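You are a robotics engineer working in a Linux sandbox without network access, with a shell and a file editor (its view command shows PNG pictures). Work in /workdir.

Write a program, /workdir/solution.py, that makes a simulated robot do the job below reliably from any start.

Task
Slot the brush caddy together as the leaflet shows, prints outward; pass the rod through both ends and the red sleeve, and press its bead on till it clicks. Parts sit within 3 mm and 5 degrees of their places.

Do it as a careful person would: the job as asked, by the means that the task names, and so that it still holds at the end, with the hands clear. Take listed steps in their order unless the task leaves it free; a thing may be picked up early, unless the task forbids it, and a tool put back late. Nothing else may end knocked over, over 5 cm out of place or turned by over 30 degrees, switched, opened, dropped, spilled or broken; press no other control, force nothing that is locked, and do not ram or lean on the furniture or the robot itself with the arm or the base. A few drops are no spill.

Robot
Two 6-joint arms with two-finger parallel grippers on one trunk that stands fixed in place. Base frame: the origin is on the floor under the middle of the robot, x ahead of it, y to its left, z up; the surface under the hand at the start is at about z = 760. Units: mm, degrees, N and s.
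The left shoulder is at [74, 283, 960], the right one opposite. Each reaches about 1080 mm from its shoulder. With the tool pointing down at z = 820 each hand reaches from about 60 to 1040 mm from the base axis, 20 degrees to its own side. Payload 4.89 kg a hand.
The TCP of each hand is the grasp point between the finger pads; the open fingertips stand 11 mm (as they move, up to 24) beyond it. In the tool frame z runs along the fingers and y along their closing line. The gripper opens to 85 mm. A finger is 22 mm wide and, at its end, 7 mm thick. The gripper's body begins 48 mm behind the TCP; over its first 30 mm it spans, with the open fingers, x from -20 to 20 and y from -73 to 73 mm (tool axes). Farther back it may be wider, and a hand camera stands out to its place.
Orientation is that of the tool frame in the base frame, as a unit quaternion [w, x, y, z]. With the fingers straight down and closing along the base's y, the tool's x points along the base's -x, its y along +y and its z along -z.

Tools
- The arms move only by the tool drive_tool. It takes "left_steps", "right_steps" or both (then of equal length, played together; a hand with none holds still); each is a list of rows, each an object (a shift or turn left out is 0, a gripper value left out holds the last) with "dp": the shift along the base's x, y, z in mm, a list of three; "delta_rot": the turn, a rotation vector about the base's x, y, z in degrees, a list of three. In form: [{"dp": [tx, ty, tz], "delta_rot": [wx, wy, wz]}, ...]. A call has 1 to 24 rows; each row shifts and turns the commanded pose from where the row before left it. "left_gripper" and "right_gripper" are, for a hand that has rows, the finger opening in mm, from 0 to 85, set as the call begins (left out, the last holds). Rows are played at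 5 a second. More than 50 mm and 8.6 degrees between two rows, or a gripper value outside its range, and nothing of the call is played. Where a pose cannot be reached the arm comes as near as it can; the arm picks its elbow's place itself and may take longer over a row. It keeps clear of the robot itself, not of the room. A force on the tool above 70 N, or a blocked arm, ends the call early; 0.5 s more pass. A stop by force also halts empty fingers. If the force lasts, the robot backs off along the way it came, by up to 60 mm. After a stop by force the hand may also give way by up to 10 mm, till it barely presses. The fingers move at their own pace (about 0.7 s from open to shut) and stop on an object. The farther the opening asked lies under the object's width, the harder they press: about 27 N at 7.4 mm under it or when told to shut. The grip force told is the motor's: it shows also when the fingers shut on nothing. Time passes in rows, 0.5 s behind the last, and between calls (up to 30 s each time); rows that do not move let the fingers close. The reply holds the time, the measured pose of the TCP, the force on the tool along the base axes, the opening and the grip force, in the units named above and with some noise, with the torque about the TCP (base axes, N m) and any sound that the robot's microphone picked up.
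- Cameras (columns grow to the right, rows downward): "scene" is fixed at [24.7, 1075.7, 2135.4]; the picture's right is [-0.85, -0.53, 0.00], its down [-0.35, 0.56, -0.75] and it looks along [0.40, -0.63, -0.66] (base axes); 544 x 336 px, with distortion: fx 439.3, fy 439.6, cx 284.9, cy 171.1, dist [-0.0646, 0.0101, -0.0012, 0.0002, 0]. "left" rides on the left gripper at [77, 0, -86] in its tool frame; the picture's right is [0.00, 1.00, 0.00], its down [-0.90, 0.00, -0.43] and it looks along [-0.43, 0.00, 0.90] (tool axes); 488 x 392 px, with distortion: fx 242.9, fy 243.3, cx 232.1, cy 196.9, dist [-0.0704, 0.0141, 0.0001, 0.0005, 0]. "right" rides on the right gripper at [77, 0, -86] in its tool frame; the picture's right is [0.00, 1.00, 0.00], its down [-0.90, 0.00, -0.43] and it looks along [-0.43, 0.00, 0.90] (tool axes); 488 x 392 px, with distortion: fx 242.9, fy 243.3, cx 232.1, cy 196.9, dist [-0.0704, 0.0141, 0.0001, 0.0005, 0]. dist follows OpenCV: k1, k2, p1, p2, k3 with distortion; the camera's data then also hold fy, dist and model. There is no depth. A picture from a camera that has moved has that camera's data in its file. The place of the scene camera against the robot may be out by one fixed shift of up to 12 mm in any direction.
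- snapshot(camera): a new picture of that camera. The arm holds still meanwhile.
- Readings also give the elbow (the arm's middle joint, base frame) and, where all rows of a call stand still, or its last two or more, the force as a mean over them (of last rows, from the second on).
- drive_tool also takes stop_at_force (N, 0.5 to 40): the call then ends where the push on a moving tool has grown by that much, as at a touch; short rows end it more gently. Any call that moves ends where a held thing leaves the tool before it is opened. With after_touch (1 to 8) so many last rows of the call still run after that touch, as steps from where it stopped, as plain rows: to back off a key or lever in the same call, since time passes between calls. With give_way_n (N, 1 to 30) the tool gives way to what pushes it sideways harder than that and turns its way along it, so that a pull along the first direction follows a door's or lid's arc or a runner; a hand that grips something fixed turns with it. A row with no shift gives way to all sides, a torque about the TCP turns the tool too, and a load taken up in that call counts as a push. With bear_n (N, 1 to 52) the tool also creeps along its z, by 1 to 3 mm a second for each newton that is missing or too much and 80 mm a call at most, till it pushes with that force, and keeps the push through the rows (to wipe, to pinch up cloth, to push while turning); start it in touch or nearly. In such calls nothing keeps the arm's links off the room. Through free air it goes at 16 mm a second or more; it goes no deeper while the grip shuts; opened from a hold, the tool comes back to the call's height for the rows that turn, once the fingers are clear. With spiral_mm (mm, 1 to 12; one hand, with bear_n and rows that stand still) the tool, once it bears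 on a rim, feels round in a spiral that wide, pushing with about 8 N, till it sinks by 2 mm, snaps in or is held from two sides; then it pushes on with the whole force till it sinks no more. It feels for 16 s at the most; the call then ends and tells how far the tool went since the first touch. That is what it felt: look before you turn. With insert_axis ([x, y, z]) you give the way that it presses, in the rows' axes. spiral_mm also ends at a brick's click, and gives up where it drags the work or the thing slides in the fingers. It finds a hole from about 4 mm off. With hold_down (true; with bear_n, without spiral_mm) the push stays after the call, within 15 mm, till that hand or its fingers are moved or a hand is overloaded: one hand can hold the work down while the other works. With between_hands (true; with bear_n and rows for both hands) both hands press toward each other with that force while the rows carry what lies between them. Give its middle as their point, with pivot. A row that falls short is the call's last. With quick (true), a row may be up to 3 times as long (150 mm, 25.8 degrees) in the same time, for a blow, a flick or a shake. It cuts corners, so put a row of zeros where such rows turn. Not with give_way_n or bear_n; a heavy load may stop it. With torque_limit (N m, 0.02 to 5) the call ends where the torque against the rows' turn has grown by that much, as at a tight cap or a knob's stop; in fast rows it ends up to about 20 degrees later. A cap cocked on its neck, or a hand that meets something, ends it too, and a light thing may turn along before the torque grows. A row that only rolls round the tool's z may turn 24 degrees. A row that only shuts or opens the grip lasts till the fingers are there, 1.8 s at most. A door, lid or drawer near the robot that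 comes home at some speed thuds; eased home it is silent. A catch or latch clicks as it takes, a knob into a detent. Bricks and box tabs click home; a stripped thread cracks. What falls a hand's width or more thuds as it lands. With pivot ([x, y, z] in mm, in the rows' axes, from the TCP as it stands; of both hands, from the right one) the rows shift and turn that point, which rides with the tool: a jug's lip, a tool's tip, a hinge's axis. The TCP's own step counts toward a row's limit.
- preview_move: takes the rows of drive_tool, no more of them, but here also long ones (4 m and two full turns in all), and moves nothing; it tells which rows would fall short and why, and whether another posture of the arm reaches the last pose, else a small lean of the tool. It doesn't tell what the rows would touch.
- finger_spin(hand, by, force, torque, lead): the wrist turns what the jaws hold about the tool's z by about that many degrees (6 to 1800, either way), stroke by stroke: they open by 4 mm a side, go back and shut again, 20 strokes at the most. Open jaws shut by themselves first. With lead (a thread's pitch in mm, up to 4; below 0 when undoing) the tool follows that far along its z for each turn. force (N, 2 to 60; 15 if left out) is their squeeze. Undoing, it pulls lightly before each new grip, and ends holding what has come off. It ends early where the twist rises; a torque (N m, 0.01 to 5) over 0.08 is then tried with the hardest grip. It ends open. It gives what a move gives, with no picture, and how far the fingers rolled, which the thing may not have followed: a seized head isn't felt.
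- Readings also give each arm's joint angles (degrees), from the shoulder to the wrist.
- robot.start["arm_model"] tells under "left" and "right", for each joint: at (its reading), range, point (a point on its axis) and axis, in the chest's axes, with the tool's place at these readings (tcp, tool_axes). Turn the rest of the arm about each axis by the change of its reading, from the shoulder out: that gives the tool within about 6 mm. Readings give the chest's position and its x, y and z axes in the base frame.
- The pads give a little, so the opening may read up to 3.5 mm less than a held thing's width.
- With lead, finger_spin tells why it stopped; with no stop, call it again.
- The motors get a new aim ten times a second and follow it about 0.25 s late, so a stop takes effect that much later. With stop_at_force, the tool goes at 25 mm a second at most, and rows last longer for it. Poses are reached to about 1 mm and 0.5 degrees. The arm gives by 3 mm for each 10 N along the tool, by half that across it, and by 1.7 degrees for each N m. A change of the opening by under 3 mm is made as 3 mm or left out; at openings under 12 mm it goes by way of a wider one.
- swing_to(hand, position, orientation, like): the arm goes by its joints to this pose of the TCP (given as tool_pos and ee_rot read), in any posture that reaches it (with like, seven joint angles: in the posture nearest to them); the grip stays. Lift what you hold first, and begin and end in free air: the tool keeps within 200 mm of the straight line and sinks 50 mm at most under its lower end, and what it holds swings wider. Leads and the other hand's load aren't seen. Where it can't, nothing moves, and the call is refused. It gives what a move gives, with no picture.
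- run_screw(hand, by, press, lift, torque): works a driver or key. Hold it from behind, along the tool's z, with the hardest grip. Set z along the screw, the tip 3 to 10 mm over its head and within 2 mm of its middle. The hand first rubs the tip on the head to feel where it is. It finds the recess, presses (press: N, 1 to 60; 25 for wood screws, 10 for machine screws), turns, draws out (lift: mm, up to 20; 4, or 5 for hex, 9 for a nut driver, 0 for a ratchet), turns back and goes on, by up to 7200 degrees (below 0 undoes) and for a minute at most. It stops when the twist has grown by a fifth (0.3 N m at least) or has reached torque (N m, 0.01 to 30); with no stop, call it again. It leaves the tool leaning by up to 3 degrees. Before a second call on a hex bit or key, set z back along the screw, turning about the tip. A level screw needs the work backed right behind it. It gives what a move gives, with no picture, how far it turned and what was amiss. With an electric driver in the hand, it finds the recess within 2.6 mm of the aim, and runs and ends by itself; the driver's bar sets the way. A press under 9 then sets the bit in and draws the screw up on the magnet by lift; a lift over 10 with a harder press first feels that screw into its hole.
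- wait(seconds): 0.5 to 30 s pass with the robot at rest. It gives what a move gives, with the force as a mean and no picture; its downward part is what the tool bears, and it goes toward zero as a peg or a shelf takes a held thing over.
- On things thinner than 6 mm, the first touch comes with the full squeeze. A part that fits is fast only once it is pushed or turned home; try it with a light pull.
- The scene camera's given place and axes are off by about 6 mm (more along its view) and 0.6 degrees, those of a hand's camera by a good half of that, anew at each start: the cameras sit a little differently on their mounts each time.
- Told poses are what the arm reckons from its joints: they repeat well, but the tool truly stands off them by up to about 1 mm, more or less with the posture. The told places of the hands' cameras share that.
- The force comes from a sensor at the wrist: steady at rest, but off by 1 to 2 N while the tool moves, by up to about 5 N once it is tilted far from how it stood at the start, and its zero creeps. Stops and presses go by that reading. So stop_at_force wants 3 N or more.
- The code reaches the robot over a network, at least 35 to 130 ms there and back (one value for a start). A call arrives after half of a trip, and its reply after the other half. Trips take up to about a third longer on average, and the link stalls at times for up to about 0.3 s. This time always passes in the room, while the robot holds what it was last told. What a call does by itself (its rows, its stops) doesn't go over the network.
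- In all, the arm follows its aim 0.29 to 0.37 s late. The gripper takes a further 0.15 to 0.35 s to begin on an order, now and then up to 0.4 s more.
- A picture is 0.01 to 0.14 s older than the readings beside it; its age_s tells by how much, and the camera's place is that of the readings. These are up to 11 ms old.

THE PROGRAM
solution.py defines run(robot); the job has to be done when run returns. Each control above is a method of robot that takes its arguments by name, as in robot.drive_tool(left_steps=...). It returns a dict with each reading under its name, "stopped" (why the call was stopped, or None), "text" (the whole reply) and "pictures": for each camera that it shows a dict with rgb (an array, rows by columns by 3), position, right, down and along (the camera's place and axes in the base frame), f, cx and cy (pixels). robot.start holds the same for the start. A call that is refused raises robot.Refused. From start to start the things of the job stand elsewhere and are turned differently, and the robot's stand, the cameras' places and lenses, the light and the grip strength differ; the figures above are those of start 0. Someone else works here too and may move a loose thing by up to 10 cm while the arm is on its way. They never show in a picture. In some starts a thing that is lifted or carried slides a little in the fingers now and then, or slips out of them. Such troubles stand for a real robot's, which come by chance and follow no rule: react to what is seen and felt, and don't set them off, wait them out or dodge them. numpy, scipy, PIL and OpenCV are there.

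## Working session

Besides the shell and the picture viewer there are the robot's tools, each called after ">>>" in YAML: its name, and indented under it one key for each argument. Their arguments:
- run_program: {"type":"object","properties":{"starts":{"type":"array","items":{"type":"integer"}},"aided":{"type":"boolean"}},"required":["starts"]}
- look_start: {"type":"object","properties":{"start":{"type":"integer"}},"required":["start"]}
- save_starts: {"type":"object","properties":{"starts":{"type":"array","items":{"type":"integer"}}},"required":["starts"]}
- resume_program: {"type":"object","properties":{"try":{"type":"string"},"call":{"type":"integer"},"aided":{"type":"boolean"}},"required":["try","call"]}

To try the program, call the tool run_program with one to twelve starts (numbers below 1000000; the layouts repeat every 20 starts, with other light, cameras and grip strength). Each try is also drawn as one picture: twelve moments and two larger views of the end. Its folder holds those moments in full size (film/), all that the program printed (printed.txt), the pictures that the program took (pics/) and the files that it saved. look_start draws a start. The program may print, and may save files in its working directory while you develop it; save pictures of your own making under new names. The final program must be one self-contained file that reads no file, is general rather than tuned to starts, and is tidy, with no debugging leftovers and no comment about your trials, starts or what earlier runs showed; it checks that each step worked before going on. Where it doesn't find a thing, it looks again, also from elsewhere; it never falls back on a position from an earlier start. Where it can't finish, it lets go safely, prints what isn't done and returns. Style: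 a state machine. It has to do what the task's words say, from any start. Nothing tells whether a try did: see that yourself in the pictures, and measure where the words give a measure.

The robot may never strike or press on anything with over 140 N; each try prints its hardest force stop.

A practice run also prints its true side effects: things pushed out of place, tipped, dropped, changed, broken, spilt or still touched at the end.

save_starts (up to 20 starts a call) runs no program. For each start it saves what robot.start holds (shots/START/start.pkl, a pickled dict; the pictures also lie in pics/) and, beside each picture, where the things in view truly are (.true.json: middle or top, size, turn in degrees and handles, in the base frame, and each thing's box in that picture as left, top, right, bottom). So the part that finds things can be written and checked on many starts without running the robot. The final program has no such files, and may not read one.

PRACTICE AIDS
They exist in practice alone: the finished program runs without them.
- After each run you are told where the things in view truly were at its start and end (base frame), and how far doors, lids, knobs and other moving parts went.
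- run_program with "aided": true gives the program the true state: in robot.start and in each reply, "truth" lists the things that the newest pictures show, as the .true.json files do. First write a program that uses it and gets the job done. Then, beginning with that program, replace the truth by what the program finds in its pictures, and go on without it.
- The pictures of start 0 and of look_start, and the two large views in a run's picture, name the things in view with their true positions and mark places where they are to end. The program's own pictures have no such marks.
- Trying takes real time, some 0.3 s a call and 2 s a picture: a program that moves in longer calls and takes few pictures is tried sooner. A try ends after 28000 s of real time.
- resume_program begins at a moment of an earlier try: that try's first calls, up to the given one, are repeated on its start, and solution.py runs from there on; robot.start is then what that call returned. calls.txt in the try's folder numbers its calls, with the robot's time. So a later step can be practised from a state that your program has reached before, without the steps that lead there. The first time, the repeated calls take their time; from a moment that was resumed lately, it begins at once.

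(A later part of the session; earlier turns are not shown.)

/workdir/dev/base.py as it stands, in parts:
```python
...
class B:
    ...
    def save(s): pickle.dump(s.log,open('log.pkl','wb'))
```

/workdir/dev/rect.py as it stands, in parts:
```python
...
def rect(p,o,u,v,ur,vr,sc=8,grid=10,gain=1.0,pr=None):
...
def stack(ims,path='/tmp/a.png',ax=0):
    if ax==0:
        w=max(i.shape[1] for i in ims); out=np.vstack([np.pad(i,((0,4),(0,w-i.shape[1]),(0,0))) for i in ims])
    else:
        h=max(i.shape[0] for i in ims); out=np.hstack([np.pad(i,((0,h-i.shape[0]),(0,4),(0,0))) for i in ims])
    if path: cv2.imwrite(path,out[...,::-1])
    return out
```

>>> run_program:
  starts: [0]

```text
start 0: the program ran to its end; ended at 43 s after 28 calls; force stops 0; side effects: cd end is still touched; picture: runs/006_start0/film.png
truly, at the start (base frame, mm): berry end panel middle [700.0, 225.0, 878.0], turned -90.0 degrees; berry end panel middle [640.0, 225.0, 878.0], turned -90.0 degrees; long divider middle [625.0, -240.0, 833.0], turned -90.0 degrees; flower side panel middle [725.0, -240.0, 832.0], turned -90.0 degrees; flower side panel middle [675.0, -240.0, 832.0], turned -90.0 degrees; short divider middle [690.0, 360.0, 828.0], turned -90.0 degrees; short divider middle [635.0, 360.0, 828.0], turned -90.0 degrees; short divider middle [580.0, 360.0, 828.0], turned -90.0 degrees; handle sleeve middle [572.0, -240.0, 825.0], turned 5.0 degrees; handle rod middle [519.0, -236.0, 827.0], turned 180.0 degrees; handle bead middle [565.0, 222.0, 825.0], turned 91.0 degrees; mixing cup middle [882.0, 358.0, 795.0], turned -90.0 degrees; paint cup middle [870.0, 450.0, 790.0], turned -90.0 degrees; caddy floor middle [620.0, 20.0, 806.0], turned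 -90.0 degrees; caddy work board middle [620.0, 20.0, 793.0], turned -90.0 degrees; wax tin middle [900.0, 245.0, 770.0], turned -90.0 degrees
truly, at the end (base frame, mm): berry end panel middle [700.0, 225.0, 878.0], turned -90.0 degrees; berry end panel middle [635.0, 100.0, 1130.0], turned 0.0 degrees; flower side panel middle [675.0, -240.0, 832.0], turned -90.0 degrees; short divider middle [690.0, 360.0, 828.0], turned -90.0 degrees; short divider middle [635.0, 360.0, 828.0], turned -90.0 degrees; short divider middle [580.0, 360.0, 828.0], turned -90.0 degrees; handle rod middle [519.0, -236.0, 827.0], turned 180.0 degrees; handle bead middle [565.0, 222.0, 825.0], turned 91.0 degrees; caddy floor middle [620.0, 20.0, 806.0], turned -90.0 degrees; caddy work board middle [620.0, 20.0, 793.0], turned -90.0 degrees; felt block middle [875.0, 155.0, 774.0], turned -55.0 degrees; sponge middle [900.0, 45.0, 776.0]
2, 11.8, 0.0, 87.2, 94.8, 25.5, -94.7]
left go [ 640.  100. 1100.] err [-0.1  0.4 -0.1] [-0.08  0.24 -0.16] F [0.5, 0.6, -0.1] gap 6.7 0.1 t 10.3 [17.1, 21.7, 0.0, 70.1, 91.7, 89.8, 107.1]
left go [ 639.9  100.4 1099.9] err [0. 0. 0.] [0. 0. 0.] F [0.5, 0.6, -0.1] gap 15.7 0.1 t 11.8 [17.1, 21.7, 0.0, 70.1, 91.7, 89.8, 107.0]
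left go [ 639.9  100.4 1099.9] err [0. 0. 0.] [0. 0. 0.] F [0.7, 0.6, 0.2] gap 15.7 0.1 t 12.7 [17.1, 21.7, 0.0, 70.1, 91.7, 89.8, 107.0]
left go [ 639.9  100.4 1099.9] err [0. 0. 0.] [0. 0. 0.] F [0.7, 0.6, 0.1] gap 29.7 0.2 t 14.2 [17.1, 21.7, 0.0, 70.1, 91.7, 89.8, 107.0]
left go [ 639.9  100.4 1099.9] err [0. 0. 0.] [0. 0. 0.] F [0.9, 0.4, 0.2] gap 29.7 0.1 t 15.2 [17.1, 21.7, 0.0, 70.1, 91.7, 89.8, 107.0]
left go [ 639.9  100.4 1099.9] err [0. 0. 0.] [0. 0. 0.] F [0.5, 0.6, 0.3] gap 85.1 0.0 t 17.0 [17.1, 21.7, 0.0, 70.1, 91.7, 89.8, 107.0]
left go [ 639.9  100.4 1099.9] err [0. 0. 0.] [0. 0. 0.] F [0.6, 0.1, 0.4] gap 85.1 0.1 t 18.0 [17.1, 21.7, 0.0, 70.1, 91.7, 89.8, 107.0]
right go [ 560. -200. 1120.] err [-0.8  0.2  0.4] [0.34 0.11 0.  ] F [0.0, 0.2, 0.1] gap 85.1 0.2 t 21.7 [9.4, 5.0, 0.0, 88.0, 93.0, 89.7, 9.4]
left go [ 640.  225. 1040.] err [ 0.2 -0.5  0.2] [-0.32  0.32 -0.  ] F [0.3, -0.1, 0.3] gap 26.3 0.0 t 27.0 [5.9, 15.8, 0.0, 86.9, 102.4, 89.7, -84.2]
left go [640. 225. 948.] err [-0.1  0.1  0.2] [ 0.08  0.08 -0.  ] F [0.0, 0.4, 0.0] gap 26.3 0.2 t 28.4 [5.8, 19.9, 0.0, 95.7, 115.2, 89.7, -84.2]
left go [639.9 225.1 948.2] err [0.1 0.1 0.5] [ 0.08 -0.24  0.  ] F [0.4, 0.0, 0.8] gap 5.9 25.9 t 30.0 [5.8, 19.8, 0.0, 95.7, 115.3, 89.7, -84.2]
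left go [640.  225.2 948.7] err [0. 0. 0.] [0. 0. 0.] F [0.7, 0.4, 0.9] gap 5.9 25.6 t 30.9 [5.8, 19.8, 0.0, 95.7, 115.3, 89.7, -84.2]
left go [ 640.  225. 1040.] err [-0.3  0.2 -0.7] [-0.08  0.08  0.  ] F [1.0, -0.1, -1.1] gap 5.9 26.4 t 33.1 [5.8, 15.7, 0.0, 87.2, 102.7, 89.7, -84.2]
left go [ 640.  100. 1200.] err [-0.7  0.1  0.3] [-0.08 -0.08 -0.  ] F [0.2, 0.5, -0.2] gap 5.9 26.2 t 35.2 [17.2, 23.0, 0.0, 53.6, 76.7, 89.9, -72.8]
right go [ 640.    60.8 1092.6] err [ 0.3  0.2 -0.1] [-0.15 -0.21 -0.42] F [1.7, 0.1, -0.2] gap 85.1 0.1 t 38.8 [12.2, 25.9, 0.0, 92.6, 143.3, 28.4, -62.6]
left go [ 640.  100. 1200.] err [-0.4  0.1  0.3] [-0.11 -0.2  -0.1 ] F [0.3, -0.2, -0.5] gap 5.9 26.2 t 40.4 [17.2, 23.0, 0.0, 53.6, 76.8, 90.0, -42.9]
left go [ 640.  100. 1200.] err [-0.1  0.   0.3] [0.   0.23 0.  ] F [0.0, 0.3, -0.4] gap 5.9 25.7 t 42.9 [17.2, 23.4, 0.0, 52.9, 76.1, 89.9, 17.2]
```

```bash
cd /workdir; cat > /tmp/t.py <<'E'
import sys; sys.path.insert(0,'dev')
from rect import *
L=pickle.load(open('runs/006_start0/log.pkl','rb'))
r=lambda i,ur:rect(L[i]['pic'],[640,100,1100],[1,0,0],[0,0,1],ur,(-30,170),3.4,gain=2.2,grid=20)
top=stack([r(0,(-120,80)),r(1,(-100,100)),r(4,(-90,90))],None,1)
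c=lambda i:cv2.resize(L[i]['pic']['rgb'][::-1,::-1][60:280,160:350],None,fx=3.3,fy=3.3,interpolation=cv2.INTER_CUBIC)
stack([top,stack([c(5),c(6),c(7)],None,1)])
E
python3 /tmp/t.py
```

```text
(no output)
```

View /tmp/a.png

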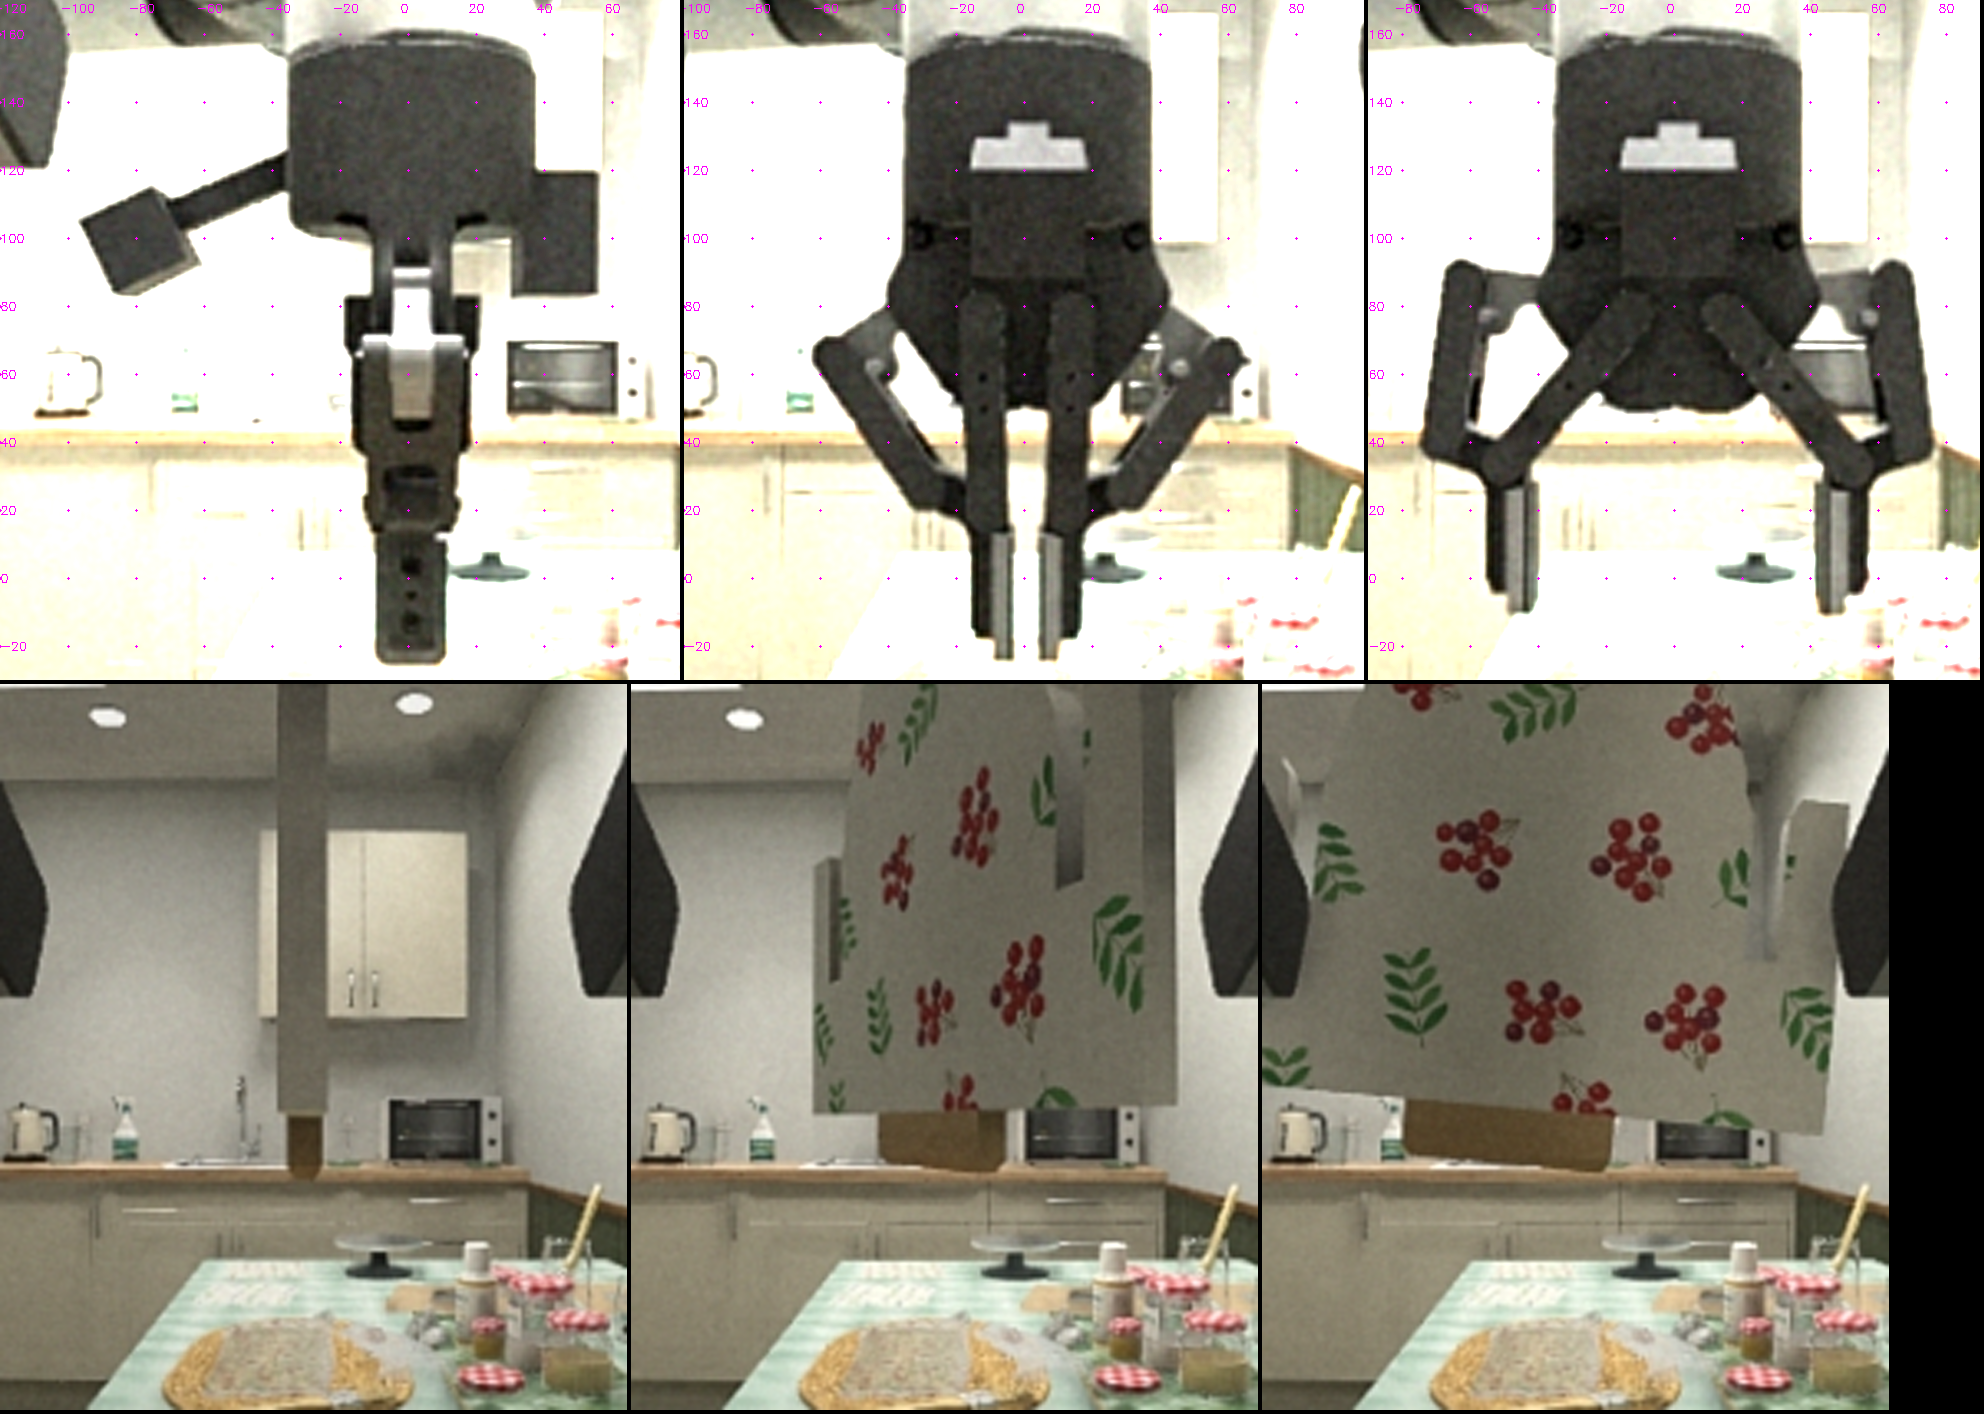

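```bash
cd /workdir; cat > /tmp/t.py <<'E'
import pickle,numpy as np
from scipy.spatial.transform import Rotation as Rot
from PIL import Image
W=Image.new('RGB',(325*8,261*5))
for s in range(20):
    d=pickle.load(open(f'shots/{s}/start.pkl','rb'))
    o=[]
    for k,h in enumerate(('right','left')):
        p=d['pictures'][h];q=d[h+'_ee_rot'];R=Rot.from_quat([*q[1:],q[0]]).as_matrix()
        o.append(f"{np.round(R.T@(p['position']-d[h+'_tool_pos']),0)} {np.round(R.T@p['along'],2)} f{p['f']} c{p['cx']},{p['cy']} {p['rgb'].shape[:2]} k{p['dist'][0]}")
        W.paste(Image.fromarray(p['rgb']).rotate(180).resize((325,261)),(((s%4)*2+1-k)*325,(s//4)*261))
    print(s,*o)
W.resize((2080,1044)).save('/tmp/a.png')
E
python3 /tmp/t.py
```

```text
0 [ 76.   0. -86.] [-0.43 -0.    0.9 ] f242.9 c232.1,196.9 (392, 488) k-0.0704 [ 76.  -0. -87.] [-0.43 -0.    0.9 ] f242.9 c232.1,196.9 (392, 488) k-0.0704
1 [ 76.   1. -86.] [-0.43 -0.    0.9 ] f242.9 c232.1,196.9 (392, 488) k-0.0704 [ 75.   0. -87.] [-0.43 -0.    0.9 ] f242.9 c232.1,196.9 (392, 488) k-0.0704
2 [ 76.   0. -86.] [-0.43  0.    0.9 ] f242.9 c232.1,196.9 (392, 488) k-0.0704 [ 76.   1. -87.] [-0.43 -0.    0.9 ] f242.9 c232.1,196.9 (392, 488) k-0.0704
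3 [ 77.  -1. -86.] [-0.43 -0.    0.9 ] f242.9 c232.1,196.9 (392, 488) k-0.0704 [ 78.  -2. -86.] [-0.43 -0.    0.9 ] f242.9 c232.1,196.9 (392, 488) k-0.0704
4 [ 76.   0. -86.] [-0.43  0.    0.9 ] f242.9 c232.1,196.9 (392, 488) k-0.0704 [ 76.   0. -87.] [-0.43  0.    0.9 ] f242.9 c232.1,196.9 (392, 488) k-0.0704
5 [ 77.   0. -86.] [-0.43 -0.    0.9 ] f242.9 c232.1,196.9 (392, 488) k-0.0704 [ 78.   1. -87.] [-0.43 -0.    0.9 ] f242.9 c232.1,196.9 (392, 488) k-0.0704
6 [ 76.  -0. -86.] [-0.43  0.    0.9 ] f242.9 c232.1,196.9 (392, 488) k-0.0704 [ 75.  -1. -86.] [-0.43  0.    0.9 ] f242.9 c232.1,196.9 (392, 488) k-0.0704
7 [ 77.  -1. -86.] [-0.43  0.    0.9 ] f242.9 c232.1,196.9 (392, 488) k-0.0704 [ 77.  -1. -85.] [-0.43  0.    0.9 ] f242.9 c232.1,196.9 (392, 488) k-0.0704
8 [ 76.  -0. -86.] [-0.43  0.    0.9 ] f242.9 c232.1,196.9 (392, 488) k-0.0704 [ 76.  -1. -86.] [-0.43 -0.    0.9 ] f242.9 c232.1,196.9 (392, 488) k-0.0704
9 [ 77.   1. -86.] [-0.43 -0.    0.9 ] f242.9 c232.1,196.9 (392, 488) k-0.0704 [ 75.   1. -87.] [-0.43 -0.    0.9 ] f242.9 c232.1,196.9 (392, 488) k-0.0704
10 [ 77.  -0. -86.] [-0.43  0.    0.9 ] f242.9 c232.1,196.9 (392, 488) k-0.0704 [ 78.   1. -87.] [-0.43  0.    0.9 ] f242.9 c232.1,196.9 (392, 488) k-0.0704
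11 [ 76.  -0. -86.] [-0.43 -0.    0.9 ] f242.9 c232.1,196.9 (392, 488) k-0.0704 [ 76.  -1. -86.] [-0.43 -0.    0.9 ] f242.9 c232.1,196.9 (392, 488) k-0.0704
12 [ 77.   0. -86.] [-0.43  0.    0.9 ] f242.9 c232.1,196.9 (392, 488) k-0.0704 [ 76.   1. -86.] [-0.43  0.    0.9 ] f242.9 c232.1,196.9 (392, 488) k-0.0704
13 [ 77.   0. -86.] [-0.43  0.    0.9 ] f242.9 c232.1,196.9 (392, 488) k-0.0704 [ 78.   0. -86.] [-0.43  0.    0.9 ] f242.9 c232.1,196.9 (392, 488) k-0.0704
14 [ 77.   1. -86.] [-0.43  0.    0.9 ] f242.9 c232.1,196.9 (392, 488) k-0.0704 [ 76.   2. -87.] [-0.43  0.    0.9 ] f242.9 c232.1,196.9 (392, 488) k-0.0704
15 [ 76.  -0. -86.] [-0.43  0.    0.9 ] f242.9 c232.1,196.9 (392, 488) k-0.0704 [ 76.  -1. -87.] [-0.43  0.    0.9 ] f242.9 c232.1,196.9 (392, 488) k-0.0704
16 [ 77.  -1. -86.] [-0.43 -0.    0.9 ] f242.9 c232.1,196.9 (392, 488) k-0.0704 [ 78.  -1. -86.] [-0.43 -0.    0.9 ] f242.9 c232.1,196.9 (392, 488) k-0.0704
17 [ 77.   1. -86.] [-0.43 -0.    0.9 ] f242.9 c232.1,196.9 (392, 488) k-0.0704 [ 77.   1. -87.] [-0.43  0.    0.9 ] f242.9 c232.1,196.9 (392, 488) k-0.0704
18 [ 77.   0. -86.] [-0.43  0.    0.9 ] f242.9 c232.1,196.9 (392, 488) k-0.0704 [ 76.   1. -86.] [-0.43  0.    0.9 ] f242.9 c232.1,196.9 (392, 488) k-0.0704
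19 [ 76.  -0. -86.] [-0.43 -0.    0.9 ] f242.9 c232.1,196.9 (392, 488) k-0.0704 [ 77.  -2. -87.] [-0.43 -0.    0.9 ] f242.9 c232.1,196.9 (392, 488) k-0.0704
```

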